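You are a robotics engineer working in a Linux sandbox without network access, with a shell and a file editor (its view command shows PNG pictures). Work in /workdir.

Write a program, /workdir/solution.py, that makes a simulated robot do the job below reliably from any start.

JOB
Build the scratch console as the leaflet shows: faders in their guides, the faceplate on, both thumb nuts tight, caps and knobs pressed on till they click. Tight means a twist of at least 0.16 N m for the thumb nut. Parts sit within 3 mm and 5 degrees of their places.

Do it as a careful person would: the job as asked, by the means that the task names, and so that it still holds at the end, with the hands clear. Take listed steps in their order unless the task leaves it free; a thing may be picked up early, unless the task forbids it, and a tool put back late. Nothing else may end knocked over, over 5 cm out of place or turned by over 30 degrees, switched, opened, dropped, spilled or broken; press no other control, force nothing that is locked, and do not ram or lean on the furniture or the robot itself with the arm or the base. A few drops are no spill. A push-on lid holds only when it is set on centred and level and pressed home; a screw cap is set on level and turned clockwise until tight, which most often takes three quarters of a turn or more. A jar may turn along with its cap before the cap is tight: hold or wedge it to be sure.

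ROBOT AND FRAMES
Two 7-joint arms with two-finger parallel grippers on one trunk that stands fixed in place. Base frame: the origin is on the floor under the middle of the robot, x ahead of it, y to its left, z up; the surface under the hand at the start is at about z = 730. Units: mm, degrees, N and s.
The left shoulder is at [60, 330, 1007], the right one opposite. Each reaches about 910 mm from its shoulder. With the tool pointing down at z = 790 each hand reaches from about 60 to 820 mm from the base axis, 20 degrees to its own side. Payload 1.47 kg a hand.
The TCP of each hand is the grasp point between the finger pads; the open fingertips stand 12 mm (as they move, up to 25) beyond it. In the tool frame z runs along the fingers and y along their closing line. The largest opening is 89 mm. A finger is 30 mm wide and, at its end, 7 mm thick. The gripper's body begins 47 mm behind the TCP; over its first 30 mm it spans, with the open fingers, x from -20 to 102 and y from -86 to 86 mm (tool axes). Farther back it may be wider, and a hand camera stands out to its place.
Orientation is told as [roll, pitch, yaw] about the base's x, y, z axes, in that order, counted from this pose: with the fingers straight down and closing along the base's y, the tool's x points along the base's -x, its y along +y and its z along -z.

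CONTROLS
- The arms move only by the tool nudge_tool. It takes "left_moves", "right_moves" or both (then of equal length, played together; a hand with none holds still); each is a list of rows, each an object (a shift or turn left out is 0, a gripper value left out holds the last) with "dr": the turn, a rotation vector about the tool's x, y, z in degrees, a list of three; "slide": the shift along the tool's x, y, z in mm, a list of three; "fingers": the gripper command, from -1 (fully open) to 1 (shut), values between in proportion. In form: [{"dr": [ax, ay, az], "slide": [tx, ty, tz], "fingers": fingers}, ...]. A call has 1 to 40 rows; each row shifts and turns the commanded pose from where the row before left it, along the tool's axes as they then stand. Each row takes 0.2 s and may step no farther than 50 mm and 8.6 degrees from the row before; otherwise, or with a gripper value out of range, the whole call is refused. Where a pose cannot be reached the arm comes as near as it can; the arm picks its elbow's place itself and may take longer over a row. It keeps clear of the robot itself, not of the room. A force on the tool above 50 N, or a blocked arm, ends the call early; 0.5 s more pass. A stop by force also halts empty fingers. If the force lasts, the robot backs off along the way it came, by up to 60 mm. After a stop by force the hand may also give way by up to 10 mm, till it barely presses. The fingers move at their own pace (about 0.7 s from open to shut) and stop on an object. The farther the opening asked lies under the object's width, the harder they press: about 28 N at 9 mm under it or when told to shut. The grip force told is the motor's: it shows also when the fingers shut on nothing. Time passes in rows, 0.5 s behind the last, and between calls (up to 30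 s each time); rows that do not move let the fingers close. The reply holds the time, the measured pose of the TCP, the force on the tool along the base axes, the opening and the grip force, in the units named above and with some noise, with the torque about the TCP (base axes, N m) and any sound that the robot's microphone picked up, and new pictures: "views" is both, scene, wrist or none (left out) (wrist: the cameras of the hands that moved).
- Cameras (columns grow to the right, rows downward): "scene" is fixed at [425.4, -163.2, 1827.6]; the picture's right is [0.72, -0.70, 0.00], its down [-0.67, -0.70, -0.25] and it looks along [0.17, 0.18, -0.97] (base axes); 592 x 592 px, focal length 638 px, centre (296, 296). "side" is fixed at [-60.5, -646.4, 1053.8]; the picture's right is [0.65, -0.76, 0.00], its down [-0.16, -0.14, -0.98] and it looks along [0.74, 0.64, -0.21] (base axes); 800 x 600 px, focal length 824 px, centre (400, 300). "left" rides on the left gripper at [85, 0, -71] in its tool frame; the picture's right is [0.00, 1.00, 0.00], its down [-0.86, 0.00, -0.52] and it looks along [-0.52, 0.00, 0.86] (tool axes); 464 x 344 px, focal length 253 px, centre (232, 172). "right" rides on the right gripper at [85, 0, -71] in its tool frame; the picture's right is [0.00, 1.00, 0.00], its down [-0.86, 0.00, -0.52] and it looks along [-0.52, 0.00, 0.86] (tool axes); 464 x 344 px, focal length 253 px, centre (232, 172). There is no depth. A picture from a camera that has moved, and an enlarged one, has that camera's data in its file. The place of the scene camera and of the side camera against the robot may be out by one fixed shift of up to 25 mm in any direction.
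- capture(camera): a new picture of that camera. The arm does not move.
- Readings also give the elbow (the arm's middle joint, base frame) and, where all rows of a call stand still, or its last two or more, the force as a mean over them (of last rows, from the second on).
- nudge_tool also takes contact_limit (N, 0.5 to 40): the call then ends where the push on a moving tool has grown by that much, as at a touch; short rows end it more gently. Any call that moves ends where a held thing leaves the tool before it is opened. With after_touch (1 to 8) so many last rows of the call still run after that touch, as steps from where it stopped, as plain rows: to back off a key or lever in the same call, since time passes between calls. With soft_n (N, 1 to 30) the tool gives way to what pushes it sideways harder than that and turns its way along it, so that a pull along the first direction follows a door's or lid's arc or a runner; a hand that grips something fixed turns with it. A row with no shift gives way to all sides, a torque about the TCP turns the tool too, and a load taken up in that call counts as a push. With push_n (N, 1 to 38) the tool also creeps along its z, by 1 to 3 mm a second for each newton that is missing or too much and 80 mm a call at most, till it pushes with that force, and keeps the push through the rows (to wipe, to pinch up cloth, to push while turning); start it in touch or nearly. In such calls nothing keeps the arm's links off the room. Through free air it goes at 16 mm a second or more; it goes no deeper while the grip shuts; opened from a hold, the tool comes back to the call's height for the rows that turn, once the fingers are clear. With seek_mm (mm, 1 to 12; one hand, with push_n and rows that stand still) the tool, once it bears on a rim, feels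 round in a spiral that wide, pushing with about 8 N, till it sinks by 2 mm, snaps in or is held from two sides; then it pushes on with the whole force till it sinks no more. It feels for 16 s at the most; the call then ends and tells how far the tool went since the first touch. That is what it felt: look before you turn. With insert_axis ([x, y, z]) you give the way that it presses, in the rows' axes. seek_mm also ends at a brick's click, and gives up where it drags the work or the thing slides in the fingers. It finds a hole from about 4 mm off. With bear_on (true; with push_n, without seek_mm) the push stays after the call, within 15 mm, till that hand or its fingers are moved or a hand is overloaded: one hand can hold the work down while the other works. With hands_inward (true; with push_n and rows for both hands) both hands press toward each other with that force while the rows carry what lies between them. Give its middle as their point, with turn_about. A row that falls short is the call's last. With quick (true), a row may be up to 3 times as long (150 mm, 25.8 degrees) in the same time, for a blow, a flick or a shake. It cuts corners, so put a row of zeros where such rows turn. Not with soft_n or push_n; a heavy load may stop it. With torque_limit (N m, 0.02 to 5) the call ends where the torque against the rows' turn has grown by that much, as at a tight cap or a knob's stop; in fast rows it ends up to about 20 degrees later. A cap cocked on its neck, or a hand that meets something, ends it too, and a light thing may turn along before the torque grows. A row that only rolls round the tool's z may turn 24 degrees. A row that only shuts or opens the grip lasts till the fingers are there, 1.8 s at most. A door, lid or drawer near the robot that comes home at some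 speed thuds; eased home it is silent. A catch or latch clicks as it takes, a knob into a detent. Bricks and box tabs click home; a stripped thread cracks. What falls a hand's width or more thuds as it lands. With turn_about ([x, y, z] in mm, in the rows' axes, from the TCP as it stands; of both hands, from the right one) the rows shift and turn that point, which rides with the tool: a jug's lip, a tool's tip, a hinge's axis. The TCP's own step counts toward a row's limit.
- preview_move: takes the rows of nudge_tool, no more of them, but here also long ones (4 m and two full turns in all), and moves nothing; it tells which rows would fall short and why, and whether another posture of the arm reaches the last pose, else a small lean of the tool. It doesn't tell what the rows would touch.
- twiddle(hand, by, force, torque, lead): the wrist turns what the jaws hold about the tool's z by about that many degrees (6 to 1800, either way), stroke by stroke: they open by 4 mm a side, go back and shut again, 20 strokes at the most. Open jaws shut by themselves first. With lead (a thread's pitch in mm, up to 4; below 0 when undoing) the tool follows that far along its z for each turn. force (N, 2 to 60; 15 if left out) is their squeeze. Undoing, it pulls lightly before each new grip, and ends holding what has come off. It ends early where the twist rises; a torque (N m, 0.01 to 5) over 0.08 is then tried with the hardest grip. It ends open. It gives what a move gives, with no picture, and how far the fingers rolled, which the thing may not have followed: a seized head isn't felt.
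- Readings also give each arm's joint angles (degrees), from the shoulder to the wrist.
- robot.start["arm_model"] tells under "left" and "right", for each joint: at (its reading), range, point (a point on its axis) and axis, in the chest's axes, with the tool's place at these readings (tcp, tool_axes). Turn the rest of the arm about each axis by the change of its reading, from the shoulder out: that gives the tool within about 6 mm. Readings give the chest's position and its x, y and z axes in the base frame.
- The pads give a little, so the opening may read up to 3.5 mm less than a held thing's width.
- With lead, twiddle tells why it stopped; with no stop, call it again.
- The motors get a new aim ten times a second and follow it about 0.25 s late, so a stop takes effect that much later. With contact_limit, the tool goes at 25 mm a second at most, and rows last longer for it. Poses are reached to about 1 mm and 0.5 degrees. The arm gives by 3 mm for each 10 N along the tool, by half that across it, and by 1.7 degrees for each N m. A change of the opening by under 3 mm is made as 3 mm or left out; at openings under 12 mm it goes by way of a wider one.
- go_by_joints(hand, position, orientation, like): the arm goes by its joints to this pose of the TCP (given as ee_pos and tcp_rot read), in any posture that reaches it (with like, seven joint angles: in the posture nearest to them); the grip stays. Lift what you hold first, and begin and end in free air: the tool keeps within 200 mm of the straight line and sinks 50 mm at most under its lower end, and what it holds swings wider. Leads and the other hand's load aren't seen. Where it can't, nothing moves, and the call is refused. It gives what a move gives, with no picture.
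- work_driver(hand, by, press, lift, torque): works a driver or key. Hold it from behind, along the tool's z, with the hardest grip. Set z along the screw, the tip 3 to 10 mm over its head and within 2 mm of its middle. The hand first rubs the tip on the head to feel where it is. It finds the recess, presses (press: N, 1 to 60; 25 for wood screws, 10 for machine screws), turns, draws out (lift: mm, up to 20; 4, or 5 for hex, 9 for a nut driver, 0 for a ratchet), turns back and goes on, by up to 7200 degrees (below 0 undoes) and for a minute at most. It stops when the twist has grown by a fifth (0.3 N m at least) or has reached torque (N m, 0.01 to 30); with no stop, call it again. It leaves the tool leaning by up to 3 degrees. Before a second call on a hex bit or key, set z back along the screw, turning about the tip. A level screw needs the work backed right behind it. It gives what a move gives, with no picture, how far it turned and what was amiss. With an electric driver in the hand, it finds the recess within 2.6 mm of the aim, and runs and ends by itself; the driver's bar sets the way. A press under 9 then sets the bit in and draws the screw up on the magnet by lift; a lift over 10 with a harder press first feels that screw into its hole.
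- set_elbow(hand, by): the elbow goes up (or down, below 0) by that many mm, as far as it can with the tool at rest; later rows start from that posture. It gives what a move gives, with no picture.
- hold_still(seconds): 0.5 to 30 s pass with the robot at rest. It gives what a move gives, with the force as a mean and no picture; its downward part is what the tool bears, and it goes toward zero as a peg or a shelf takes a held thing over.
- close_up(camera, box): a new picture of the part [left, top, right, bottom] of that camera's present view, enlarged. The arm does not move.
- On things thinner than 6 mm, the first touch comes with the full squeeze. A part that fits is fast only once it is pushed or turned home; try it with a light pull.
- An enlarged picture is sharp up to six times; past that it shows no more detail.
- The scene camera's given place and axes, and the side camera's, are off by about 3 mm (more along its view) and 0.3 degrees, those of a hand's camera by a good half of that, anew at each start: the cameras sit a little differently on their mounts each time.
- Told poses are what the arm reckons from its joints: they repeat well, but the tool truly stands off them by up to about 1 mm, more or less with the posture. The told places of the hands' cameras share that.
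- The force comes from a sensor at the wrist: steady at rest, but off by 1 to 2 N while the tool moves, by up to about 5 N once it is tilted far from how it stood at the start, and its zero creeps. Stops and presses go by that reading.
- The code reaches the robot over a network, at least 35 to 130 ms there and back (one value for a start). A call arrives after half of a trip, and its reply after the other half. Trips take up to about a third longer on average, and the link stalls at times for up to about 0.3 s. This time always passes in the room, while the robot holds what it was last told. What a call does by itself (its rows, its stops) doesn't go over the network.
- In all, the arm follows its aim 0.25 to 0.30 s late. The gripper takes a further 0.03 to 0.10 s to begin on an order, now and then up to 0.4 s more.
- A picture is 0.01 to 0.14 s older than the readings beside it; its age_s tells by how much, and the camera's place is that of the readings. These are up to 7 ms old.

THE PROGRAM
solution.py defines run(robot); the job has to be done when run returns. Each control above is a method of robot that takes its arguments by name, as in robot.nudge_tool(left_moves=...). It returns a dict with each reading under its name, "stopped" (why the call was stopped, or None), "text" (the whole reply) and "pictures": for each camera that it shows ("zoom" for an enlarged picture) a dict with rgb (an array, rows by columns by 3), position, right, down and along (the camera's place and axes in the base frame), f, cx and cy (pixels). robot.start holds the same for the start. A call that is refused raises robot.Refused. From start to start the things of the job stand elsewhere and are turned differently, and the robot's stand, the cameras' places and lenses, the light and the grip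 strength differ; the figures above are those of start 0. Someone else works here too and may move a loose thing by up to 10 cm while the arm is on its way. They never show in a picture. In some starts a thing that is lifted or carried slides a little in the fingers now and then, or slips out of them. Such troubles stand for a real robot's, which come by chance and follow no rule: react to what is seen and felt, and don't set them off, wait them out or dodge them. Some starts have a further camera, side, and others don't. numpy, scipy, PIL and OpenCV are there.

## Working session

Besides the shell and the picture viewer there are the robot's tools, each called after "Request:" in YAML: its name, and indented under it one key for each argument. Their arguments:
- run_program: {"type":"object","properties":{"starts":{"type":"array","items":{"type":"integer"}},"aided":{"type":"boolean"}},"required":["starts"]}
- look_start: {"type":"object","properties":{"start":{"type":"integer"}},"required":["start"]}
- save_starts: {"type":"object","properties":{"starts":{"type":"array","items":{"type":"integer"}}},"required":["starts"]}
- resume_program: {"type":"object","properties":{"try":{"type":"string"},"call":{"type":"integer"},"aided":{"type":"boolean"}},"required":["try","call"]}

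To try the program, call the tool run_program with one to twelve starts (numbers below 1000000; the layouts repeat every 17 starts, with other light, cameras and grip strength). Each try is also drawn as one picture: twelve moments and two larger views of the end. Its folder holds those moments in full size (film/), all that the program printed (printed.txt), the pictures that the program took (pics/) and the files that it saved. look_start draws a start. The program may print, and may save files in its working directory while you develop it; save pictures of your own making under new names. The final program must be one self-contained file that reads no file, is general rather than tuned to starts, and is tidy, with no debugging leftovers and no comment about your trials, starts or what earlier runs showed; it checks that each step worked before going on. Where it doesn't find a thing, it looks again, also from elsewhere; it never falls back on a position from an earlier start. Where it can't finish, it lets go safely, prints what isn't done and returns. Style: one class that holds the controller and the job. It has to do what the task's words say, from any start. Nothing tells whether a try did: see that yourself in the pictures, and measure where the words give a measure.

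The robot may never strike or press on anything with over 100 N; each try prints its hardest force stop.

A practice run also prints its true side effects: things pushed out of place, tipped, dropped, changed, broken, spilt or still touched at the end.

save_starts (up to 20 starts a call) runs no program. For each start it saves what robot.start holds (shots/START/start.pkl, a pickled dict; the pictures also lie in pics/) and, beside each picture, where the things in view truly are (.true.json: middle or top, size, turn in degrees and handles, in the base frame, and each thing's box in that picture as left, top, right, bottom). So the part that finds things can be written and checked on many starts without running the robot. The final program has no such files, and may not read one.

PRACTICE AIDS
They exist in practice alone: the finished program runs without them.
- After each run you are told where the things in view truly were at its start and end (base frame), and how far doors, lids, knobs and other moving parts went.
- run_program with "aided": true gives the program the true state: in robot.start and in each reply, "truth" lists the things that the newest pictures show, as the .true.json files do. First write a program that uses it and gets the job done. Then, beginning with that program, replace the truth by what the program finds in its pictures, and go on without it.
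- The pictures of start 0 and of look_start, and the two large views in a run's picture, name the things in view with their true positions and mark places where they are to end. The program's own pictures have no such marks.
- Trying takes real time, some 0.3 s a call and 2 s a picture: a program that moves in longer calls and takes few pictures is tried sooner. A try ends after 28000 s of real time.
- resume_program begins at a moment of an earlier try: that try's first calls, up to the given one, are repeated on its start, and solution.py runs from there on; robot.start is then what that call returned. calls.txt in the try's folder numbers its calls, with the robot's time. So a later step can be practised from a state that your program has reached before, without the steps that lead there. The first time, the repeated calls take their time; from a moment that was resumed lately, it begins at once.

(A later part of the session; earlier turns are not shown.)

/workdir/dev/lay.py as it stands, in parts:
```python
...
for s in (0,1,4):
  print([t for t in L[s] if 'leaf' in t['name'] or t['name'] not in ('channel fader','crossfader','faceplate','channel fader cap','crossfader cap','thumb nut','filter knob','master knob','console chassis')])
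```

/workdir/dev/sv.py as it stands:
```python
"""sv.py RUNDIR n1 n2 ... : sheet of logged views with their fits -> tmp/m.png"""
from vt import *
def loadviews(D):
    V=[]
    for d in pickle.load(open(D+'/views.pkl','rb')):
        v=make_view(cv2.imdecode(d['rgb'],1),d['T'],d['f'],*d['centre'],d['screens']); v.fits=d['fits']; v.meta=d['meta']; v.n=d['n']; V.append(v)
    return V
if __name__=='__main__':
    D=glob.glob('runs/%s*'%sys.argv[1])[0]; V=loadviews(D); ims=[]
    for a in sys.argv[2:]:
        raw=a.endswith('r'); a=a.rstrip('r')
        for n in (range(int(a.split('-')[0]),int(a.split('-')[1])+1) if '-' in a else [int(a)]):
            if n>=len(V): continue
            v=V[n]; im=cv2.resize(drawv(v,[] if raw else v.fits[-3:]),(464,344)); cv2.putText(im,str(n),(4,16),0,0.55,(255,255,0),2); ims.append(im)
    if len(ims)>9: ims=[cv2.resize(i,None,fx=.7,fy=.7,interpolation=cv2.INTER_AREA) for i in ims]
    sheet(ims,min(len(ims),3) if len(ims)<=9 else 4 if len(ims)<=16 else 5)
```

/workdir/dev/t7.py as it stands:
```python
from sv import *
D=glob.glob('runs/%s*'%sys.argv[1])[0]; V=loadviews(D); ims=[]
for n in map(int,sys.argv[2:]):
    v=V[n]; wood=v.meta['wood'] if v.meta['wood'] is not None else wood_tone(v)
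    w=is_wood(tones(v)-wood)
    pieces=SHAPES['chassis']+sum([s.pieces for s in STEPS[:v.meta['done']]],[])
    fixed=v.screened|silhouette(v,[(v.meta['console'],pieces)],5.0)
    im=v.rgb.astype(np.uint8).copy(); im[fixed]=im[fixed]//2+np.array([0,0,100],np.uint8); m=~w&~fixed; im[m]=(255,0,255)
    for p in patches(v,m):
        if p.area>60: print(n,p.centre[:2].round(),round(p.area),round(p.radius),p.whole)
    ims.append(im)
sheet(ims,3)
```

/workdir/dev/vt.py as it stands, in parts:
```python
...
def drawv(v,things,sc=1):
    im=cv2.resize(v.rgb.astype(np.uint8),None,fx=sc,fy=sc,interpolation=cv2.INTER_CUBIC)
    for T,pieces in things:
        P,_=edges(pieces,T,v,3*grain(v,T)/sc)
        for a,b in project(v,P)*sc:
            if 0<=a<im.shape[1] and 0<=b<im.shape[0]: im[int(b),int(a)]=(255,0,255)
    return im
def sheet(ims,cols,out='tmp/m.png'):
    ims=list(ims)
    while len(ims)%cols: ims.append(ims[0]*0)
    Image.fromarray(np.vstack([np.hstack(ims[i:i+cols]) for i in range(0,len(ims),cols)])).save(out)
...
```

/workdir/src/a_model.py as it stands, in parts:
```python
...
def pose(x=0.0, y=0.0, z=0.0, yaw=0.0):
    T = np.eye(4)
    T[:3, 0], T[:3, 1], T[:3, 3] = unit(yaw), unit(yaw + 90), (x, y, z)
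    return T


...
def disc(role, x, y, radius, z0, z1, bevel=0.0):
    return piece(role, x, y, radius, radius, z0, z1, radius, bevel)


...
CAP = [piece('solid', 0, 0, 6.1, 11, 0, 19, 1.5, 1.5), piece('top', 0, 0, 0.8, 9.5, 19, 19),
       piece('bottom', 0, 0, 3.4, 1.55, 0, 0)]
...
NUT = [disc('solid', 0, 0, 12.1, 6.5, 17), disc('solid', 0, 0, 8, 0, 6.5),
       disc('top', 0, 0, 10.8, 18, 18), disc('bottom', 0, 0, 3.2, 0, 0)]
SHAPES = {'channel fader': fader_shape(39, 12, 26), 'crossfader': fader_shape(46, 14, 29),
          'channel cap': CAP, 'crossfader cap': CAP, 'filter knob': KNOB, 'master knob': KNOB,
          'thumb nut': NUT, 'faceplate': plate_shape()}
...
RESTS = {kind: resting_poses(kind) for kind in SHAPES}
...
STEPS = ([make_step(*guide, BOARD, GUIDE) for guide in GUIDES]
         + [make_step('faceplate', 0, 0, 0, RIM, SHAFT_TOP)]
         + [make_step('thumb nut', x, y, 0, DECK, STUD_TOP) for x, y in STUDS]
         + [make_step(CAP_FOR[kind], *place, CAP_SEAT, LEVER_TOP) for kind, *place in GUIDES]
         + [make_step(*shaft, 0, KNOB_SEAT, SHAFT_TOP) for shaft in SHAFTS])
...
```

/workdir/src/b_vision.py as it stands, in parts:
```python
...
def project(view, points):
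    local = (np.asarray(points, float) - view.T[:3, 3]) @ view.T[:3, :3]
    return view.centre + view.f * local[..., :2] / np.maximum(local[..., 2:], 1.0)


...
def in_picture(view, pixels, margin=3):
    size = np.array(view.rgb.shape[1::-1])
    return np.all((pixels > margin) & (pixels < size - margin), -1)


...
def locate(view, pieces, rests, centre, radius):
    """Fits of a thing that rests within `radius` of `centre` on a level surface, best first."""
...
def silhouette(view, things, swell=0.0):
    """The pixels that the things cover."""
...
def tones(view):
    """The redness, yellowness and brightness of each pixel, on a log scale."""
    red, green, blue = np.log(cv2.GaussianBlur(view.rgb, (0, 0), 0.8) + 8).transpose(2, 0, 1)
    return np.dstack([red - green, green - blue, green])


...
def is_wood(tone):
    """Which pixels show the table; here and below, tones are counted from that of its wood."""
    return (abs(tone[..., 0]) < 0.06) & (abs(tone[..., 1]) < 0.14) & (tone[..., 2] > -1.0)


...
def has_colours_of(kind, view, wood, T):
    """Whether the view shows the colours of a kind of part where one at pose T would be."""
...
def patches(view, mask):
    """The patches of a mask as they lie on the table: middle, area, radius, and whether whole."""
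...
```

```bash
cd /workdir && grep -n '!!' runs/014_start1/log.txt | cut -c1-200 | head -3; n=$(grep -n '!!' runs/014_start1/log.txt | head -1 | cut -d: -f1); sed -n "$((n-22)),$((n+50))p" runs/014_start1/log.txt | cut -c1-190 | grep -v 'support\|locate' | grep -v '^ \['; ls runs/*/views.pkl
```

```text
630:    !! pick RuntimeError('the filter knob is not between the fingers') @<456.2 -224.6 759.9 x15> F[-0.1  0.1  0.6] o0.0 t959 [21.7, 12.6, -6.4, 141.8, 3.6, 25.5, -2.6]
680:      !! moving_plan RuntimeError('the filter knob cannot be gripped where it lies') @<557.6 35.5 877.3 x8> F[0.1 0.1 0.7] o20.0 t988 [49.8, 34.6, -17.7, 85.5, 11.1, 61.8, 21.9]
688:      !! moving_plan RuntimeError('the filter knob cannot be gripped where it lies') @<557.6 35.4 877.4 x8> F[0.  0.3 0.9] o20.0 t990 [49.8, 34.6, -17.7, 85.5, 11.1, 61.8, 22.0]
  >> call 352 [] @<437.8 49.7 833.1 x90> F[ 0.5  0.3 12.2] o22.0 t941
  >> call 353 [] @<437.8 49.7 833.0 x90> F[ 0.9 -1.5 15.4] o22.0 t942
  >> call 354 ['heard: snap'] @<437.9 49.3 832.3 x90> F[ 1.1 -1.  16.7] o22.0 t943
  >> call 355 [] @<438.0 49.3 832.4 x90> F[1.5 0.2 7.9] o22.0 t944
  grip 30.00 -> None @<438.0 49.1 832.5 x90> F[-0.4  0.1  0.6] o30.0 t946
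  sitting crossfader cap (0) 
  sitting -> crossfader cap<438.0 46.0 797.5 x90> 
fit filter knob 
  fetch filter knob 
    find -> filter knob<455.5 -225.4 730.0 x-22> 0.99/93 
    fitting_grasp -> grasp(<455.5 -225.4 760.6 x15> w21 o35) 
    pick filter knob<455.5 -225.4 730.0 x-22> 0.99/93 grasp(<455.5 -225.4 760.6 x15> w21 o35) 
      grip 34.80 -> None @<435.1 48.9 872.5 x91> F[0.  0.2 0.6] o35.2 t949
      travel <455.5 -225.4 810.6 x15> @<455.0 -226.0 809.7 x15> F[0.1 0.4 0.6] o35.2 t952 [ 22   4  -8 141   1  34  -1]
      inspect filter knob<455.5 -225.4 730.0 x-22> 0.99/93 
        recognise view99 [ 455.5 -225.4  730. ] 15 -> filter knob<455.7 -225.0 729.8 x0> 0.89/77
      inspect -> True 
      feel <455.6 -224.9 768.4 x15> -> False @<455.7 -224.9 768.7 x15> F[-0.3  0.5  0.6] o35.2 t956
      feel <455.6 -224.9 760.4 x15> 3 -> False @<456.2 -224.6 759.9 x15> F[0.1 0.2 0.7] o35.2 t957
      grip 0 -> None @<456.2 -224.6 759.9 x15> F[-0.1  0.1  0.6] o0.0 t959
    !! pick RuntimeError('the filter knob is not between the fingers') @<456.2 -224.6 759.9 x15> F[-0.1  0.1  0.6] o0.0 t959 [21.7, 12.6, -6.4, 141.8, 3.6, 25.5, -2.6]
recover 
  grip 8.00 -> None @<456.2 -224.6 759.9 x15> F[0.2 0.2 0.8] o8.0 t960
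fit filter knob 
  fetch filter knob 
      look_down 456.10 -225.10 320 
        travel <418.2 -216.7 946.6 x-15 t30> @<418.6 -216.7 946.8 x-15 t30> F[0.1 0.  0.2] o8.0 t964 [ 16 -32   8 158 -26  33  59]
      look_down -> view100 
      study filter knob [523.2  44.4 792.6] [[437.3 -19.4 726.6]
        grip 20 -> None @<418.6 -216.6 946.8 x-15 t30> F[0.2 0.1 0.4] o20.0 t966
        travel <468.0 54.8 942.5 x129> @<467.5 55.4 942.1 x129> F[0.  0.3 0.5] o20.0 t971 [ 49  18  -7  98   2  64 -87]
        travel <473.0 26.9 909.3 x9 t30> @<472.7 26.7 909.3 x9 t30> F[0.  0.3 0.8] o20.0 t976 [ 70   7 -27 129 -35  24  64]
        travel <547.0 61.4 942.5 x39> @<546.9 61.1 942.4 x39> F[-0.3  0.4  0.7] o20.0 t978 [ 49  32 -14  77   8  71  -4]
        travel <519.0 -13.9 942.5 x-51> @<519.0 -14.0 942.8 x-51> F[0.  0.  0.9] o20.0 t982 [ 62  20 -32  98  12  65  78]
    find -> filter knob<538.0 50.6 805.3 x-1 t86> cpu4.0
    fitting_grasp -> None 
    travel <557.3 35.7 878.0 x8> @<557.6 35.5 877.3 x8> F[0.1 0.1 0.7] o20.0 t988 [ 50  35 -18  86  11  62  22]
    inspect filter knob<538.0 50.6 805.3 x-1 t86> 
      recognise view106 [546.7  50.5 793.8] 15 -> None
    inspect -> True 
    find -> filter knob<536.0 49.8 805.3 x-1 t86> 
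    fitting_grasp -> None 
    move_aside filter knob<536.0 49.8 805.3 x-1 t86> 
      !! moving_plan RuntimeError('the filter knob cannot be gripped where it lies') @<557.6 35.5 877.3 x8> F[0.1 0.1 0.7] o20.0 t988 [49.8, 34.6, -17.7, 85.5, 11.1, 61.8, 21.9]
runs/013_start0/views.pkl
runs/014_start1/views.pkl
runs/014_start14/views.pkl
runs/014_start7/views.pkl
runs/014_start9/views.pkl
```

```bash
cd /workdir && python3 dev/sv.py 014_start7 60 61 62 65 66 67 && cp tmp/m.png tmp/m1.png && python3 dev/sv.py 014_start1 98 99 100 101 104 106; grep -n 'recognise\|^find\|  find ->' runs/014_start7/log.txt | cut -c1-150 | head -40
```

```text
15:  recognise view1 [683.4 435.1 730. ] 70 -> faceplate<686.5 438.2 730.5 x-38> 0.93/595
16:  recognise view2 [406.   53.5 730. ] 14 -> crossfader cap<395.1 47.1 736.1 x20 t90> 0.99/71
21:  recognise view4 [675.3 -86.  730. ] 32 -> channel fader<671.7 -84.5 729.5 x64> 0.96/189
22:  recognise view5 [ 559.  -274.8  730. ] 14 -> channel cap<561.1 -268.5 736.1 x-100 t90> 0.94/55
23:  recognise view6 [ 563.5 -218.3  730. ] 14 -> channel cap<574.4 -221.4 736.1 x173 t90> 0.96/66
24:  recognise view7 [534.8 -65.2 730. ] 14 -> thumb nut<534.9 -64.1 730.0 x0> 0.82/54
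25:  recognise view8 [595.1 -70.8 730. ] 14 -> filter knob<595.4 -71.2 730.0 x-0> 0.97/94
26:  recognise view9 [751.4 -69.2 730. ] 14 -> channel cap<762.6 -79.0 736.1 x77 t90> 0.62/18
30:  recognise view11 [805.9 -82.9 730. ] 19 -> channel fader<792.0 -78.3 729.7 x-12> 0.97/183
31:  recognise view12 [ 812.3 -198.3  730. ] 14 -> master knob<812.6 -199.5 730.0 x-0> 0.98/98
32:  recognise view13 [ 727.4 -246.3  730. ] 14 -> thumb nut<728.6 -247.0 730.0 x-0> 0.73/42
33:  recognise view14 [ 760.2 -174.2  730. ] 14 -> filter knob<761.0 -175.4 730.0 x0> 0.95/92
37:  recognise view16 [ 670.5 -177.   730. ] 41 -> crossfader<671.4 -180.0 728.6 x27> 0.92/195
38:  recognise view17 [ 725.5 -246.7  730. ] 14 -> thumb nut<727.6 -248.0 730.0 x-0> 0.94/64
58:        recognise view24 [404.   50.3 730. ] 15 -> crossfader cap<398.6 47.3 735.9 x19 t90> 0.96/64
68:        recognise view26 [407.5  50.4 729.8] 15 -> crossfader cap<398.6 47.2 735.8 x19 t90> 0.97/66
91:    find -> channel fader<671.7 -84.5 729.5 x64> 0.96/189 
98:        recognise view30 [671.7 -84.5 729.5] 15 -> channel fader<669.7 -83.7 729.0 x64> 0.96/190
128:    find -> channel fader<792.0 -78.3 729.7 x-12> 0.97/183 
137:          recognise view35 [792.  -78.3 729.7] 15 -> channel fader<790.4 -77.6 729.0 x-12> 0.91/140
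148:    find -> channel fader<654.8 -400.0 730.0 x-37> 0.97/183 
155:        recognise view37 [ 654.8 -400.   730. ] 15 -> channel fader<655.4 -400.4 729.8 x143> 0.92/173
185:    find -> crossfader<671.4 -180.0 728.6 x27> 0.92/195 
192:        recognise view42 [ 671.4 -180.   728.6] 15 -> crossfader<670.5 -178.4 728.9 x27> 0.94/187
232:    find -> faceplate<686.5 438.2 730.5 x-38> 0.93/595 
240:        recognise view51 [686.5 438.2 730.5] 15 -> faceplate<688.4 437.4 730.2 x-38> 0.80/272
270:    find -> thumb nut<534.9 -64.1 730.0 x0> 0.82/54 
277:        recognise view55 [534.9 -64.1 730. ] 15 -> thumb nut<533.2 -63.4 730.1 x-0> 0.81/52
308:    find -> thumb nut<727.6 -248.0 730.0 x-0> 0.94/64 
315:        recognise view60 [ 727.6 -248.   730. ] 15 -> thumb nut<726.8 -246.0 730.1 x-0> 0.76/43
332:      recognise view62 [ 745.  -283.1  730. ] 14 -> thumb nut<745.4 -283.8 747.0 x0> 0.77/40
333:    find -> thumb nut<745.4 -283.8 747.0 x0> 0.77/40 cpu2.0
342:          recognise view64 [ 745.4 -283.8  730. ] 15 -> thumb nut<746.1 -284.2 747.0 x-0> 0.70/37
352:    find -> thumb nut<582.4 -300.7 747.0 x-1> 0.77/40 
360:          recognise view66 [ 564.4 -220.8  730. ] 14 -> channel cap<573.3 -221.6 736.1 x173 t90> 0.96/58
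362:          recognise view67 [ 582.4 -300.7  730. ] 15 -> thumb nut<582.6 -302.0 747.0 x-0> 0.67/31
370:    find -> thumb nut<582.6 -302.0 747.0 x-1> 0.77/40 
379:          recognise view69 [ 582.6 -302.   730. ] 15 -> thumb nut<582.7 -301.8 747.1 x-0> 0.67/31
388:    find -> thumb nut<582.7 -301.9 747.1 x-1> 0.77/40 
397:          recognise view71 [ 582.7 -301.9  730.1] 15 -> thumb nut<582.7 -301.8 747.1 x-0> 0.66/30
```

View /workdir/tmp/m1.png

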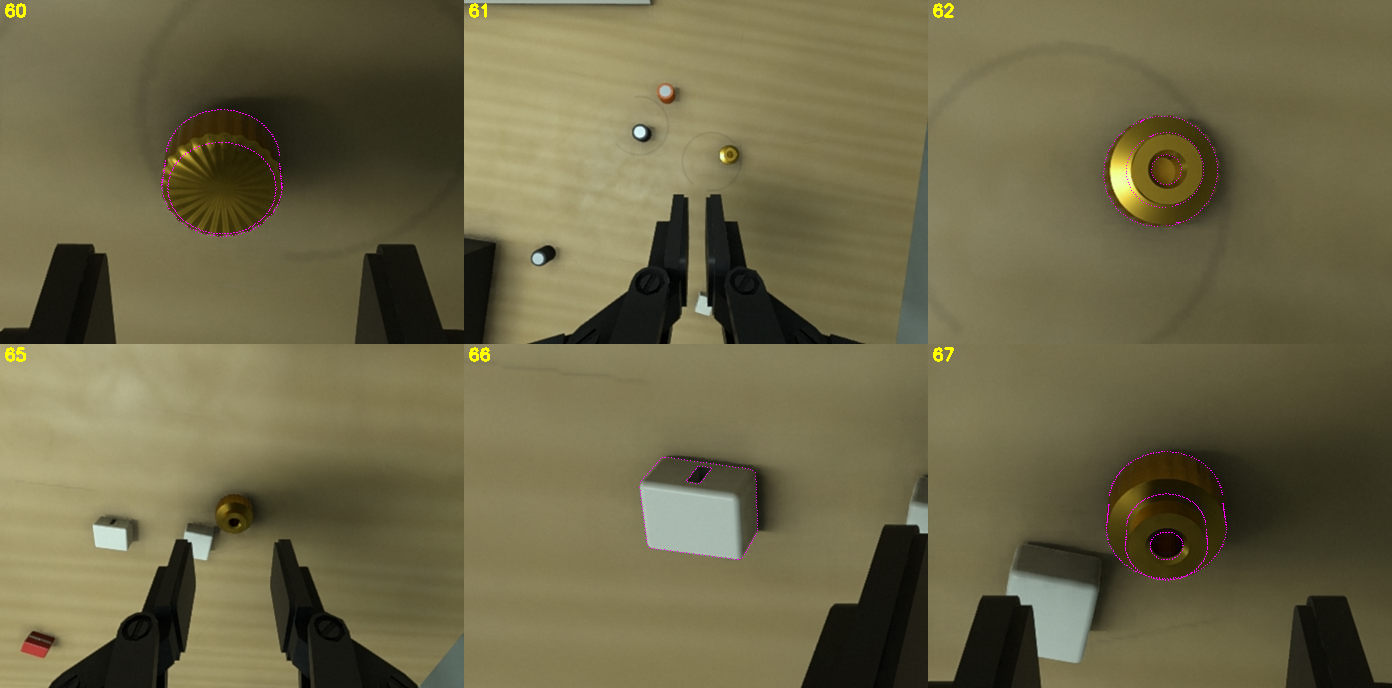

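View /workdir/tmp/m.png

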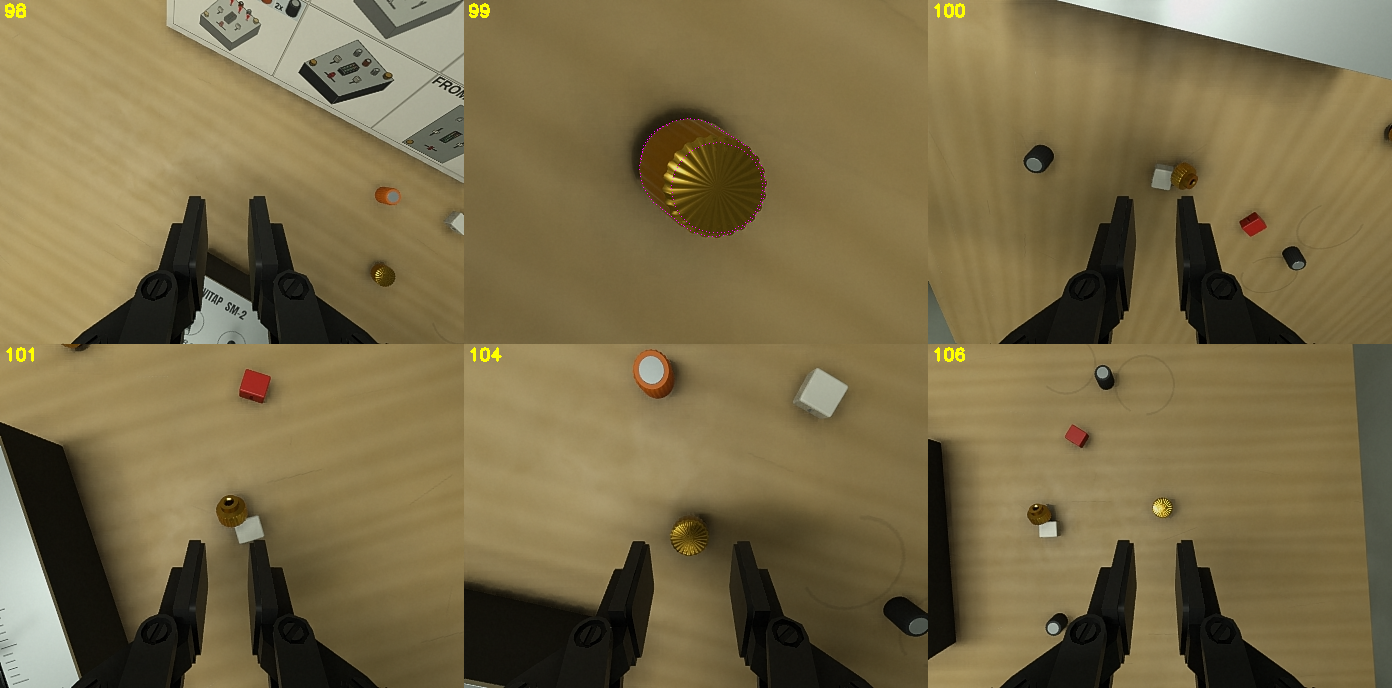

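```bash
cd /workdir && sed -i "s|D=glob.glob('runs/%s\*'%sys.argv\[1\])\[0\]|D=sorted(glob.glob('runs/%s*'%sys.argv[1]))[0]|" dev/sv.py dev/t7.py && cat > dev/t8.py <<'EOF'
from sv import *
V=loadviews('runs/014_start7')
caps=[V[5].fits[-1][0],V[6].fits[-1][0]]
for v in V[7:66]:
    if v.f>300 or v.meta['wood'] is None: continue
    w=is_wood(tones(v)-v.meta['wood'])
    pieces=SHAPES['chassis']+sum([s.pieces for s in STEPS[:v.meta['done']]],[])
    fixed=v.screened|silhouette(v,[(v.meta['console'],pieces)],5.0)
    out=[]
    for T in caps:
        s=silhouette(v,[(T,CAP)])&~fixed
        out.append((int(s.sum()),round(float(w[s].mean()),2) if s.any() else None,project(v,T[:3,3]).round().tolist()))
    if any(o[0] for o in out): print(v.n,v.meta['hand'],out)
EOF
python3 dev/t8.py; python3 dev/sv.py 014_start1 98 99 100 101 104 106
```

```text
18 right [(260, 0.16, [148.0, 119.0]), (259, 0.13, [118.0, 128.0])]
20 right [(0, None, [478.0, 162.0]), (576, 0.23, [436.0, 147.0])]
21 right [(305, 0.29, [394.0, 225.0]), (305, 0.22, [380.0, 205.0])]
29 right [(280, 0.27, [217.0, 329.0]), (58, 1.0, [207.0, 304.0])]
36 right [(4, 1.0, [185.0, 296.0]), (0, None, [143.0, 307.0])]
41 right [(164, 0.01, [263.0, 288.0]), (732, 0.32, [225.0, 265.0])]
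46 left [(217, 0.32, [388.0, 289.0]), (219, 0.27, [390.0, 271.0])]
54 right [(245, 0.58, [397.0, 292.0]), (491, 0.34, [389.0, 261.0])]
56 right [(442, 0.31, [419.0, 259.0]), (427, 0.23, [403.0, 238.0])]
59 right [(533, 0.44, [233.0, 312.0]), (0, None, [187.0, 301.0])]
63 right [(426, 0.52, [207.0, 325.0]), (0, None, [159.0, 316.0])]
65 right [(733, 0.25, [184.0, 195.0]), (1321, 0.35, [112.0, 177.0])]
```

View /workdir/tmp/m.png

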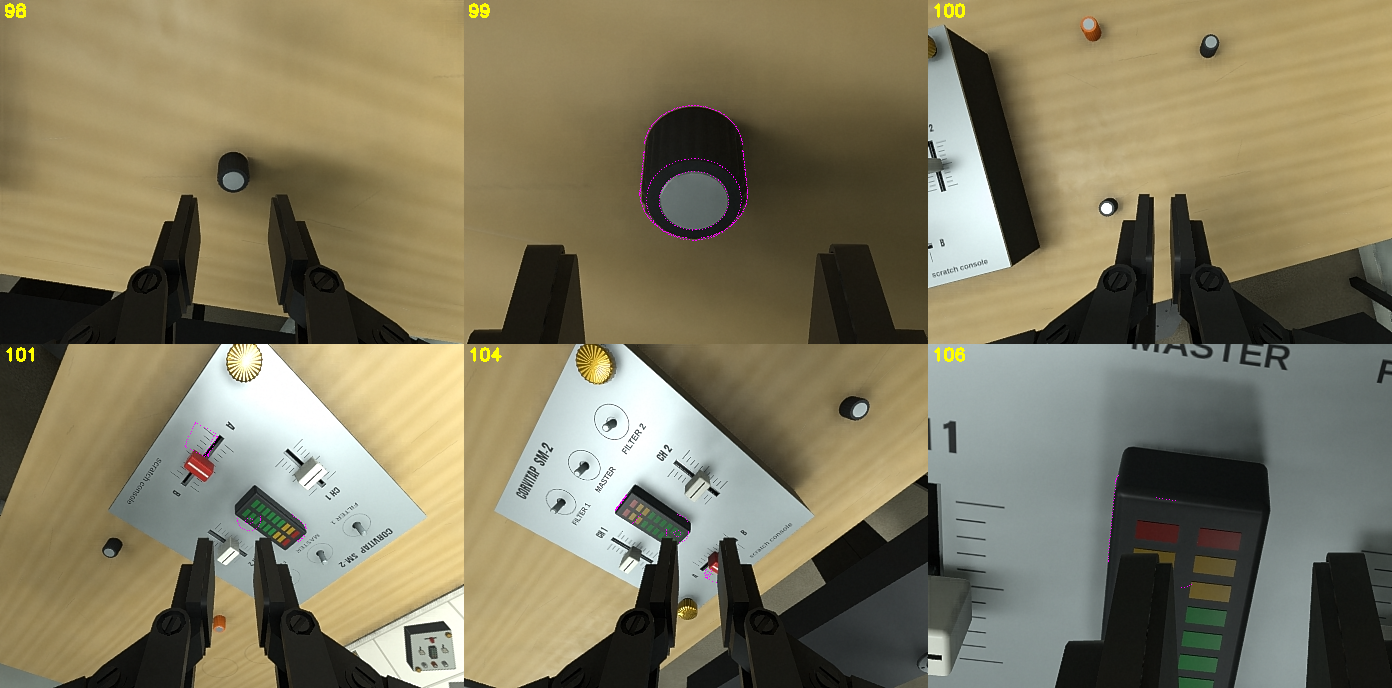

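```bash
cd /workdir && cat runs/014_start14/printed.txt; n=$(grep -n '!!' runs/014_start14/log.txt | head -1 | cut -d: -f1); awk -v n=$n 'NR>=n-3' runs/014_start14/log.txt | cut -c1-175 | grep -v 'support\|locate\|travel\|grip \|look_down\|height ->\|inspect ->\|pick ->\|swing\|fitting_grasp' | grep -v '^ \[' | grep -v 'feel.*False' | head -150
```

```text
!! t366 travel: stopped in row 6 (right hand): the held thing left the tool; the commanded pose is now the
!! t848 travel: stopped in row 6 (right hand): the held thing left the tool; the commanded pose is now the
!! t941 tighten: the thumb nut did not come tight
!! t1461 present: the filter knob slid in the fingers
The console is built.
calls 743 views 232 clock 1659 cpu 119 real 1216
  present thumb nut 
    placing -> <105.0 -80.0 68.0 x15> 
      >> call 185 ['stopped in row 6 (right hand): the held thing left the tool; the commanded pose is now the measured one'] @<654.8 -155.3 845.4 x14> F[ 0.1  0.2 -0.2] o0.0 
recover 
fit thumb nut 
  fetch thumb nut 
      recognise view67 [ 659.3 -209.3  730. ] 14 -> thumb nut<657.4 -219.2 742.0 x75 t90> 0.75/43
    find -> thumb nut<657.4 -219.2 742.0 x75 t90> 0.75/43 cpu2.0
    inspect thumb nut<657.4 -219.2 742.0 x75 t90> 0.75/43 
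      recognise view69 [ 660.3 -207.9  730. ] 15 -> thumb nut<656.6 -219.0 742.1 x75 t90> 0.81/51
    find -> thumb nut<656.6 -219.0 742.1 x75 t90> 0.75/43 
    move_aside thumb nut<656.6 -219.0 742.1 x75 t90> 0.75/43 
      moving_plan -> (grasp(<659.6 -207.6 757.1 x75> w24 o38),<580.0 -225.0 757.0 x-49>) 
      pick thumb nut<656.6 -219.0 742.1 x75 t90> 0.75/43 grasp(<659.6 -207.6 757.1 x75> w24 o38) 
        inspect thumb nut<656.6 -219.0 742.1 x75 t90> 0.75/43 
          recognise view71 [ 659.6 -207.6  730.1] 15 -> thumb nut<656.5 -219.0 742.2 x76 t90> 0.82/61
      put_down <579.9 -224.9 757.2 x-49> 
        feel <579.9 -224.9 761.2 x-49> -> True @<580.9 -223.8 767.8 x-49> F[-0.1  0.  -0.6] o23.6 t391
    find -> thumb nut<573.7 -215.0 742.0 x-49 t90> 0.75/43 
    move_aside thumb nut<573.7 -215.0 742.0 x-49 t90> 0.75/43 
      moving_plan -> (grasp(<591.0 -234.9 757.0 x131 t60> w24 o38),<591.2 -215.1 760.2 x41 t30>) 
      pick thumb nut<573.7 -215.0 742.0 x-49 t90> 0.75/43 grasp(<591.0 -234.9 757.0 x131 t60> w24 o38) 
        inspect thumb nut<573.7 -215.0 742.0 x-49 t90> 0.75/43 
          recognise view73 [ 593.8 -236.   730. ] 14 -> thumb nut<593.9 -236.1 747.0 x-0> 0.79/45
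    find -> thumb nut<593.9 -236.1 747.0 x-0> 0.79/45 
    move_aside thumb nut<593.9 -236.1 747.0 x-0> 0.79/45 
      moving_plan -> (grasp(<593.9 -236.1 757.0 x10> w24 o38),<580.0 -225.0 757.0 x11>) 
      pick thumb nut<593.9 -236.1 747.0 x-0> 0.79/45 grasp(<593.9 -236.1 757.0 x10> w24 o38) 
          reset_posture 
        inspect thumb nut<593.9 -236.1 747.0 x-0> 0.79/45 
          recognise view75 [ 566.4 -234.4  730. ] 14 -> channel cap<575.0 -234.3 736.1 x179 t90> 0.93/52
          recognise view76 [ 593.9 -236.1  730. ] 15 -> thumb nut<593.4 -235.6 747.0 x-0> 0.73/42
      put_down <579.9 -225.0 757.4 x11> 
        feel <579.9 -225.0 761.4 x11> -> True @<581.9 -225.2 768.7 x11> F[ 0.2  0.2 -0.4] o23.6 t424
    find -> thumb nut<582.1 -225.2 747.0 x1> 0.79/45 
    move_aside thumb nut<582.1 -225.2 747.0 x1> 0.79/45 
      moving_plan -> (grasp(<582.1 -225.2 757.0 x31> w24 o38),<580.0 -375.0 757.0 x25>) 
      pick thumb nut<582.1 -225.2 747.0 x1> 0.79/45 grasp(<582.1 -225.2 757.0 x31> w24 o38) 
        inspect thumb nut<582.1 -225.2 747.0 x1> 0.79/45 
          recognise view78 [ 582.1 -225.2  730. ] 15 -> None
      recognise view80 [ 582.7 -225.   730. ] 14 -> None
      study thumb nut [557.9  -5.7 797.1] [[472.4 -69.9 731.1]
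      recognise view86 [ 584.1 -225.6  730. ] 14 -> None
      recognise view88 [ 582.5 -225.8  730. ] 14 -> thumb nut<580.3 -214.7 742.0 x-85 t90> 0.59/17
      recognise view89 [ 562.2 -234.7  730. ] 14 -> channel cap<572.6 -234.3 736.1 x179 t90> 0.80/37
      recognise view92 [ 868.2 -198.   730. ] 14 -> channel cap<859.2 -196.3 736.1 x-12 t90> 0.99/43
      recognise view94 [ 586.1 -223.5  730. ] 14 -> None
      recognise view99 [ 767.3 -145.5  730. ] 14 -> thumb nut<767.2 -145.6 730.0 x0> 0.78/50
      study thumb nut [ 582.7 -225.   730. ] ([ 582.7 -225.   730. ]) (0,10) 
    find -> thumb nut<767.2 -145.6 730.0 x0> 0.78/50 cpu15.8
    move_aside thumb nut<767.2 -145.6 730.0 x0> 0.78/50 
      moving_plan -> (grasp(<760.9 -147.3 760.1 x15 t15> w24 o38),<574.7 -371.3 760.0 x-35 t15>) 
      pick thumb nut<767.2 -145.6 730.0 x0> 0.78/50 grasp(<760.9 -147.3 760.1 x15 t15> w24 o38) 
        inspect thumb nut<767.2 -145.6 730.0 x0> 0.78/50 
          recognise view105 [ 767.2 -145.6  730. ] 15 -> thumb nut<766.2 -145.2 730.2 x0> 0.86/56
      put_down <574.6 -371.2 760.1 x-35 t15> 
      recognise view107 [ 581.8 -225.3  730. ] 14 -> None
      study thumb nut [557.9  -5.7 797.1] [[472.4 -69.9 731.1]
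      recognise view113 [ 581.4 -225.7  730. ] 14 -> None
      recognise view115 [ 586.2 -223.2  730. ] 14 -> None
      recognise view117 [ 583.7 -225.5  730. ] 14 -> None
      study thumb nut [ 581.8 -225.3  730. ] ([ 581.8 -225.3  730. ]) (0,10) 
    find -> thumb nut<579.5 -374.5 730.0 x-50> 0.78/50 cpu11.2
    pick thumb nut<579.5 -374.5 730.0 x-50> 0.78/50 grasp(<579.5 -374.5 760.5 x-5> w24 o38) 
      inspect thumb nut<579.5 -374.5 730.0 x-50> 0.78/50 
        recognise view129 [ 579.5 -374.5  730. ] 15 -> thumb nut<579.9 -374.5 730.2 x0> 0.85/57
  present thumb nut 
    placing -> <105.0 -80.0 68.0 x-15> 
    fit_console -> True 
    check_hold -> (0.89,0.26) 
    feel <661.1 -86.5 827.3 x29> 1.50 3 -> True @<662.1 -86.5 835.7 x29> F[ 0.6 -0.1 -0.5] o24.5 t636
  enter_place thumb nut 
  tighten 
    >> call 340 ['fingers rolled: 1080.0', 'strokes: 7'] @<661.3 -86.2 832.9 x-151> F[0.  0.2 0.1] o37.6 t698
    >> call 341 ['fingers rolled: 900.0', 'strokes: 6'] @<661.4 -86.4 830.7 x-152> F[ 0.3 -0.1 -0.3] o37.3 t759
    >> call 342 ['fingers rolled: 205.0', 'strokes: 4', 'stopped: the twist at the wrist rose to the torque asked for'] @<661.9 -86.4 830.2 x-12> F[ 0.1  0.1 -0.7] o37.3 t792
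  sitting thumb nut (0) 
  sitting -> thumb nut<661.7 -86.6 799.2 x-0> 
fit thumb nut 
  fetch thumb nut 
      study thumb nut [556.6  -5.7 796.6] [[471.2 -70.2 730.6]
    find -> thumb nut<662.4 -86.1 799.1 x2 t2> cpu3.0
    pick thumb nut<662.4 -86.1 799.1 x2 t2> grasp(<661.6 -86.9 829.6 x22 t2> w24 o38) 
      inspect thumb nut<662.4 -86.1 799.1 x2 t2> 
        recognise view139 [662.1 -86.4 798.8] 15 -> thumb nut<651.9 -82.3 810.9 x-21 t90> 0.75/22
    find -> thumb nut<651.9 -82.3 810.9 x-21 t90> 
    move_aside thumb nut<651.9 -82.3 810.9 x-21 t90> 
      moving_plan -> (grasp(<662.8 -86.5 829.8 x-21> w24 o38),<580.0 -375.0 761.0 x-65>) 
      pick thumb nut<651.9 -82.3 810.9 x-21 t90> grasp(<662.8 -86.5 829.8 x-21> w24 o38) 
        inspect thumb nut<651.9 -82.3 810.9 x-21 t90> 
          recognise view141 [662.8 -86.5 798.8] 15 -> thumb nut<652.0 -89.8 810.8 x17 t90> 0.66/16
    find -> thumb nut<652.0 -89.8 810.8 x17 t90> 
    move_aside thumb nut<652.0 -89.8 810.8 x17 t90> 
      moving_plan -> (grasp(<663.2 -86.3 829.8 x17> w24 o32),<580.0 -375.0 761.0 x-65>) 
      pick thumb nut<652.0 -89.8 810.8 x17 t90> grasp(<663.2 -86.3 829.8 x17> w24 o32) 
        inspect thumb nut<652.0 -89.8 810.8 x17 t90> 
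          recognise view143 [663.2 -86.3 798.8] 15 -> thumb nut<651.5 -82.3 810.8 x-21 t90> 0.77/23
    find -> thumb nut<651.5 -82.3 810.8 x-21 t90> 
    move_aside thumb nut<651.5 -82.3 810.8 x-21 t90> 
      moving_plan -> (grasp(<662.5 -86.5 829.8 x-21> w24 o38),<580.0 -375.0 761.0 x-65>) 
      pick thumb nut<651.5 -82.3 810.8 x-21 t90> grasp(<662.5 -86.5 829.8 x-21> w24 o38) 
        inspect thumb nut<651.5 -82.3 810.8 x-21 t90> 
          recognise view145 [ 591.8 -223.8  730. ] 14 -> thumb nut<582.5 -225.9 730.0 x-0> 0.55/9
          recognise view146 [662.5 -86.5 798.8] 15 -> thumb nut<670.8 -92.4 810.8 x146 t90> 0.73/14
    find -> thumb nut<670.8 -92.4 810.8 x146 t90> 
    move_aside thumb nut<670.8 -92.4 810.8 x146 t90> 
      moving_plan -> (grasp(<661.1 -85.8 829.8 x-34> w24 o38),<580.0 -350.0 761.0 x-62>) 
      pick thumb nut<670.8 -92.4 810.8 x146 t90> grasp(<661.1 -85.8 829.8 x-34> w24 o38) 
        inspect thumb nut<670.8 -92.4 810.8 x146 t90> 
          recognise view148 [661.1 -85.8 798.8] 15 -> thumb nut<662.0 -86.7 798.8 x-0> 0.70/17
      put_down <579.8 -349.6 761.1 x-62> 
          >> call 382 ['stopped in row 6 (right hand): the held thing left the tool; the commanded pose is now the measured one'] @<651.8 -161.0 886.6 x-41> F[-0.2 -0.5 -1. ] 
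recover 
fit thumb nut 
  fetch thumb nut 
    find -> thumb nut<582.5 -225.9 730.0 x-0> 0.55/9 
    pick thumb nut<582.5 -225.9 730.0 x-0> 0.55/9 grasp(<582.5 -225.9 760.6 x11> w24 o38) 
      inspect thumb nut<582.5 -225.9 730.0 x-0> 0.55/9 
        recognise view150 [ 582.5 -225.9  730. ] 15 -> thumb nut<582.0 -225.1 730.0 x0> 0.63/22
  present thumb nut 
    placing -> <-105.0 80.0 68.0 x30> 
    fit_console -> True 
    check_hold -> (1.57,0.05) 
    feel <460.4 71.5 827.1 x37> 1.50 3 -> True @<461.4 72.5 833.4 x38> F[ 0.7  0.2 -0.5] o23.6 t871
  enter_place thumb nut 
  tighten 
    >> call 397 ['fingers rolled: 1080.0', 'strokes: 7'] @<459.7 69.3 832.8 x-144> F[-0.5 -0.1 -0.8] o36.4 t940
  !! tighten RuntimeError('the thumb nut did not come tight') @<460.6 68.4 834.1 x-144> F[-0.2 -0.7 -0.8] o0.0 t941 [72.0, 30.6, -31.3, 103.2, 20.1, 51.8, 175.1]
recover 
fit thumb nut 
  resume thumb nut 
      >> call 402 ['right hand out of reach, approached as far as the arm can: row 6 (row 6: joint 7 at its end (1 is at the shoul'] @<461.0 70.9 878.6 x-172> F[-0.5 -0.7 -0.7
      reset_posture 
        >> call 403 ['right hand out of reach, approached as far as the arm can: row 4 (row 4: joint 7 at its end (1 is at the shoul'] @<460.3 70.8 931.4 x-171> F[-0.2 -0.7 -0
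    sitting thumb nut [0.  2.9 5.7 8.6] 
  resume -> False 
  fetch thumb nut 
      study thumb nut [559.2 -15.7 796.6] [[470.1 -74.9 730.6]
      recognise view160 [348.1  56.  730. ] 14 -> thumb nut<347.5 55.7 747.0 x0> 0.72/33
    find -> thumb nut<347.5 55.7 747.0 x0> 0.72/33 cpu5.4
    move_aside thumb nut<347.5 55.7 747.0 x0> 0.72/33 
      moving_plan -> (grasp(<333.0 57.4 757.0 x-7 t60> w24 o38),<539.9 -234.2 762.2 x125 t31>) 
      pick thumb nut<347.5 55.7 747.0 x0> 0.72/33 grasp(<333.0 57.4 757.0 x-7 t60> w24 o38) 
        inspect thumb nut<347.5 55.7 747.0 x0> 0.72/33 
          recognise view162 [347.5  55.7 730. ] 15 -> thumb nut<347.7 55.6 747.0 x0> 0.78/43
      put_down <540.1 -234.4 762.0 x125 t31> 
        feel <540.1 -234.4 766.0 x125 t31> -> True @<540.9 -234.3 769.7 x125 t31> F[ 0.1 -0.4 -0.5] o23.9 t1004
    find -> thumb nut<548.3 -240.8 742.0 x-51 t90> 0.72/33 
    move_aside thumb nut<548.3 -240.8 742.0 x-51 t90> 0.72/33 
      moving_plan -> (grasp(<564.9 -261.3 757.0 x129 t60> w24 o38),<546.1 -262.9 760.2 x126 t30>) 
```

```bash
cd /workdir && cat dev/t6.py | head -50; ls shots | tr '\n' ' '; nproc; free -g | head -2; cat dev/t5.py
```

```text
from vt import *
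import collections
acc=collections.defaultdict(list)
for s in (1,2,3,5,6,7,10,11,14,15):
    D='runs/006_start%d/'%s; tr=json.load(open(D+'truth.json'))
    w=wood_tone(loadv(D+'s0.pkl'))
    for k,t in enumerate(tr):
        kind=KIND.get(t['name'],t['name']); c=np.r_[t['centre'][:2],730.]
        if kind not in SHAPES or kind in('chassis','faceplate'): continue
        v=loadv(D+'z%d.pkl'%k)
        b=locate(v,SHAPES[kind],[RESTS[kind][2 if 'cap' in kind else 0]],c,8)[0]
        x=(tones(v)-w)[silhouette(v,[(b.T,SHAPES[kind])])]
        r,y=x[:,0]+.11,x[:,1]+.37; hue=np.degrees(np.arctan2(y,r))[np.hypot(r,y)>.6]
        acc[kind].append(np.r_[np.histogram(hue,(-25,25,62,100))[0]/len(x),np.percentile(x[:,2],[10,30,50,90]),is_wood(x).mean()])
for k,v in acc.items():
    print(k); print('  min',np.min(v,0)); print('  max',np.max(v,0))
0 1 10 11 12 13 14 15 16 2 3 4 5 6 7 8 9 2
               total        used        free      shared  buff/cache   available
Mem:               3           0           3           0           0           3
from vt import *
ims=[]
for s in sys.argv[1:]:
    D='runs/006_start%s/'%s; tr=json.load(open(D+'truth.json'))
    v0=loadv(D+'s0.pkl'); w=wood_tone(v0)
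    for k in range(4):
        v=loadv(D+'s%d.pkl'%k); m=is_wood(tones(v)-w); g=silhouette(v,v.screens,2)
        im=v.rgb.astype(np.uint8).copy(); im[m]=im[m]//3+(0,0,160); im[g]=im[g]//2+(100,0,0); ims.append(im)
    out=[]
    for k,t in enumerate(tr):
        kind=KIND.get(t['name'],t['name']); c=np.r_[t['centre'][:2],730.]
        if kind not in SHAPES or kind in('chassis','faceplate'): continue
        v=loadv(D+'z%d.pkl'%k); t0=time.time()
        b=recognise(v,w,list(SHAPES)[:7],c+np.random.uniform(-6,6,3)*[1,1,0],12)
        if b is None: out.append('%s NONE'%kind); continue
        m=apply(b.T,SHAPES[b.kind][0].centre)
        ok=b.kind==kind and np.hypot(*(m-c)[:2])<5 and abs(b.T[2,2]-(0 if 'cap' in kind else 1))<0.1
        out.append('%.2f'%b.share if ok else '[%s->%s %s up %.1f %.2f]'%(kind,b.kind,(m-c)[:2],b.T[2,2],b.share))
    print(s,out,'%.1fs'%(time.time()-t0))
sheet([cv2.resize(i,None,fx=.7,fy=.7,interpolation=cv2.INTER_AREA) for i in ims[:20]],4)
p=pickle.load(open(D+'z1.pkl','rb'));q=pickle.load(open(D+'i1.pkl','rb'));print(p['along'],q['along'],p['f'],p['cx'],p['rgb'].shape)
```

```bash
cd /workdir && cat > dev/t9.py <<'EOF'
from sv import *
import collections
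def cover(v,wood,mode):
    t=tones(v)-wood; m=~is_wood(t)
    if mode==0: return m
    b=np.log(v.rgb[...,1]+8); b=cv2.GaussianBlur(b,(0,0),0.5); k=np.ones((3,3),np.uint8)
    rough=cv2.morphologyEx(b,cv2.MORPH_GRADIENT,k)>mode
    return cv2.morphologyEx((m|rough).astype(np.uint8),cv2.MORPH_CLOSE,k)>0
res=collections.defaultdict(list); spur=collections.Counter(); ims=[]
for D in glob.glob('runs/01[34]_*/views.pkl'):
    V=loadviews(D[:-10])
    for v in V:
        if v.f>300 or v.meta['wood'] is None or v.meta['console'] is None or not v.meta['truth'] or len(v.screens)>1 and v.meta['opening']<30 and False: continue
        pieces=SHAPES['chassis']+sum([s.pieces for s in STEPS[:v.meta['done']]],[])
        fixed=v.screened|silhouette(v,[(v.meta['console'],pieces)],5.0)
        for mode in (0,0.25,0.35):
            m=cover(v,v.meta['wood'],mode); P=list(patches(v,m&~fixed))
            C=[np.array(t['centre']) for t in v.meta['truth']]
            for t in v.meta['truth']:
                c=np.array(t['centre'],float)
                if c[2]>755 or t['name'] in('faceplate','console chassis') or 'fader'==t['name'][-5:]: continue
                s=silhouette(v,[(pose(*c),[disc('solid',0,0,9,-6,6)])])
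                if s.sum()<20 or (s&fixed).any() or not in_picture(v,project(v,c),20) or np.hypot(*(c-v.T[:3,3])[:2])>0.9*(v.T[2,3]-730): continue
                a=max([p.area for p in P if np.hypot(*(p.centre-c)[:2])<16] or [0])
                res[mode,t['name']].append((1-m[s].mean(),a,D[9:17],v.n))
            spur[mode]+=sum(1 for p in P if p.whole and 150<p.area<7000 and min(np.hypot(*(p.centre-c)[:2]) for c in C)>50 and np.hypot(*(p.centre-v.T[:3,3])[:2])<0.9*(v.T[2,3]-730) and 240<p.centre[0]<850 and abs(p.centre[1])<500)
for k in sorted(res):
    r=res[k]; print(k,len(r),'wood',np.sort([x[0] for x in r])[-4:],'area',np.sort([x[1] for x in r])[:8].round(), [x[2:] for x in sorted(r,key=lambda x:x[1])[:3]] if k[0]==0.25 else '')
print(spur)
EOF
python3 dev/t9.py
```

```text
(0, 'channel fader cap') 129 wood [0.34 0.36 0.37 0.4 ] area [  0. 303. 306. 315. 315. 319. 343. 356.] 
(0, 'crossfader cap') 64 wood [0.02 0.04 0.06 0.07] area [463. 464. 472. 500. 505. 517. 520. 530.] 
(0, 'filter knob') 119 wood [0.12 0.15 0.16 0.19] area [294. 322. 325. 326. 327. 334. 339. 343.] 
(0, 'master knob') 44 wood [0.   0.01 0.02 0.02] area [447. 465. 469. 492. 495. 496. 499. 503.] 
(0, 'thumb nut') 138 wood [0.7  0.72 0.73 0.75] area [ 32.  39.  43.  63.  76.  88. 104. 138.] 
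(0.25, 'channel fader cap') 129 wood [0.3  0.36 0.37 0.4 ] area [  0. 314. 324. 342. 367. 382. 385. 412.] [('start14/', 74), ('start0/v', 89), ('start0/v', 73)]
(0.25, 'crossfader cap') 64 wood [0.01 0.03 0.04 0.04] area [481. 485. 505. 507. 514. 521. 532. 539.] [('start1/v', 91), ('start14/', 197), ('start14/', 149)]
(0.25, 'filter knob') 119 wood [0.01 0.01 0.01 0.02] area [401. 431. 439. 449. 480. 502. 509. 515.] [('start14/', 195), ('start14/', 193), ('start7/v', 41)]
(0.25, 'master knob') 44 wood [0.   0.   0.01 0.01] area [  0. 473. 481. 499. 500. 508. 524. 526.] [('start9/v', 71), ('start14/', 214), ('start14/', 104)]
(0.25, 'thumb nut') 138 wood [0.02 0.02 0.08 0.15] area [489. 517. 517. 521. 542. 545. 552. 555.] [('start14/', 72), ('start14/', 161), ('start7/v', 61)]
(0.35, 'channel fader cap') 129 wood [0.3  0.36 0.37 0.4 ] area [  0. 309. 311. 320. 330. 367. 368. 373.] 
(0.35, 'crossfader cap') 64 wood [0.02 0.04 0.04 0.05] area [474. 478. 479. 501. 505. 519. 523. 532.] 
(0.35, 'filter knob') 119 wood [0.02 0.02 0.02 0.02] area [399. 412. 431. 435. 446. 467. 492. 492.] 
(0.35, 'master knob') 44 wood [0.   0.01 0.01 0.02] area [  0. 454. 472. 492. 499. 499. 513. 518.] 
(0.35, 'thumb nut') 138 wood [0.09 0.11 0.11 0.2 ] area [429. 462. 478. 485. 495. 495. 498. 499.] 
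Counter({0.25: 7, 0: 6, 0.35: 6})
```

```bash
cd /workdir && cat > dev/t10.py <<'EOF'
from sv import *
V=loadviews('runs/014_start14'); ims=[]
for n in (78,80,86,88,94,107,113,145,150):
    v=V[n]; c=np.array([582.5,-225.5,730])
    fits=locate(v,NUT,RESTS['thumb nut'],c,14)
    print(n,[('%.1f'%f.T[2,2],'%.2f/%.0f'%(f.share,f.merit),has_colours_of('thumb nut',v,v.meta['wood'],f.T)) for f in fits], [ (t['centre'],t['tilt']) for t in v.meta['truth'] if 'nut' in t['name']][:2])
    ims.append(drawv(v,[(fits[0].T,NUT)]))
sheet(ims,3)
EOF
python3 dev/t10.py
```

```text
78 [('0.0', '0.53/5', True), ('1.0', '0.52/3', True), ('-1.0', '0.50/1', True)] [([766.0, -145.0, 739.0], 0), ([585.0, -225.0, 745.0], 138)]
80 [('-1.0', '0.48/-3', True), ('0.0', '0.43/-9', True), ('1.0', '0.43/-10', True), ('0.0', '0.33/-20', True)] [([766.0, -145.0, 739.0], 0), ([585.0, -225.0, 745.0], 138)]
86 [('1.0', '0.42/-11', True), ('0.0', '0.42/-11', True), ('-1.0', '0.38/-18', True), ('-0.0', '0.28/-25', True)] [([766.0, -145.0, 739.0], 0), ([585.0, -225.0, 745.0], 138)]
88 [('0.0', '0.59/17', True), ('-0.0', '0.52/4', True), ('1.0', '0.51/1', True), ('-1.0', '0.48/-4', True)] [([766.0, -145.0, 739.0], 0), ([585.0, -225.0, 745.0], 138)]
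94 [('-0.0', '0.56/11', True), ('-1.0', '0.43/-13', True), ('1.0', '0.41/-16', True), ('0.0', '0.42/-16', True)] [([766.0, -145.0, 739.0], 0), ([585.0, -225.0, 745.0], 138)]
107 [('1.0', '0.49/-2', True), ('-0.0', '0.48/-3', True), ('0.0', '0.46/-8', True), ('-1.0', '0.38/-22', True)] [([580.0, -374.0, 739.0], 0), ([585.0, -225.0, 745.0], 138)]
113 [('0.0', '0.48/-3', True), ('1.0', '0.48/-3', True), ('-1.0', '0.47/-6', True), ('-0.0', '0.43/-12', True)] [([580.0, -374.0, 739.0], 0), ([585.0, -225.0, 745.0], 138)]
145 [('1.0', '0.55/9', True), ('0.0', '0.54/7', True), ('-1.0', '0.37/-22', True)] [([662.0, -86.0, 807.0], 0), ([585.0, -225.0, 745.0], 138)]
150 [('1.0', '0.63/22', True), ('-1.0', '0.48/-3', True), ('0.0', '0.42/-15', True)] [([658.0, -102.0, 807.0], 0), ([585.0, -225.0, 745.0], 138)]
```

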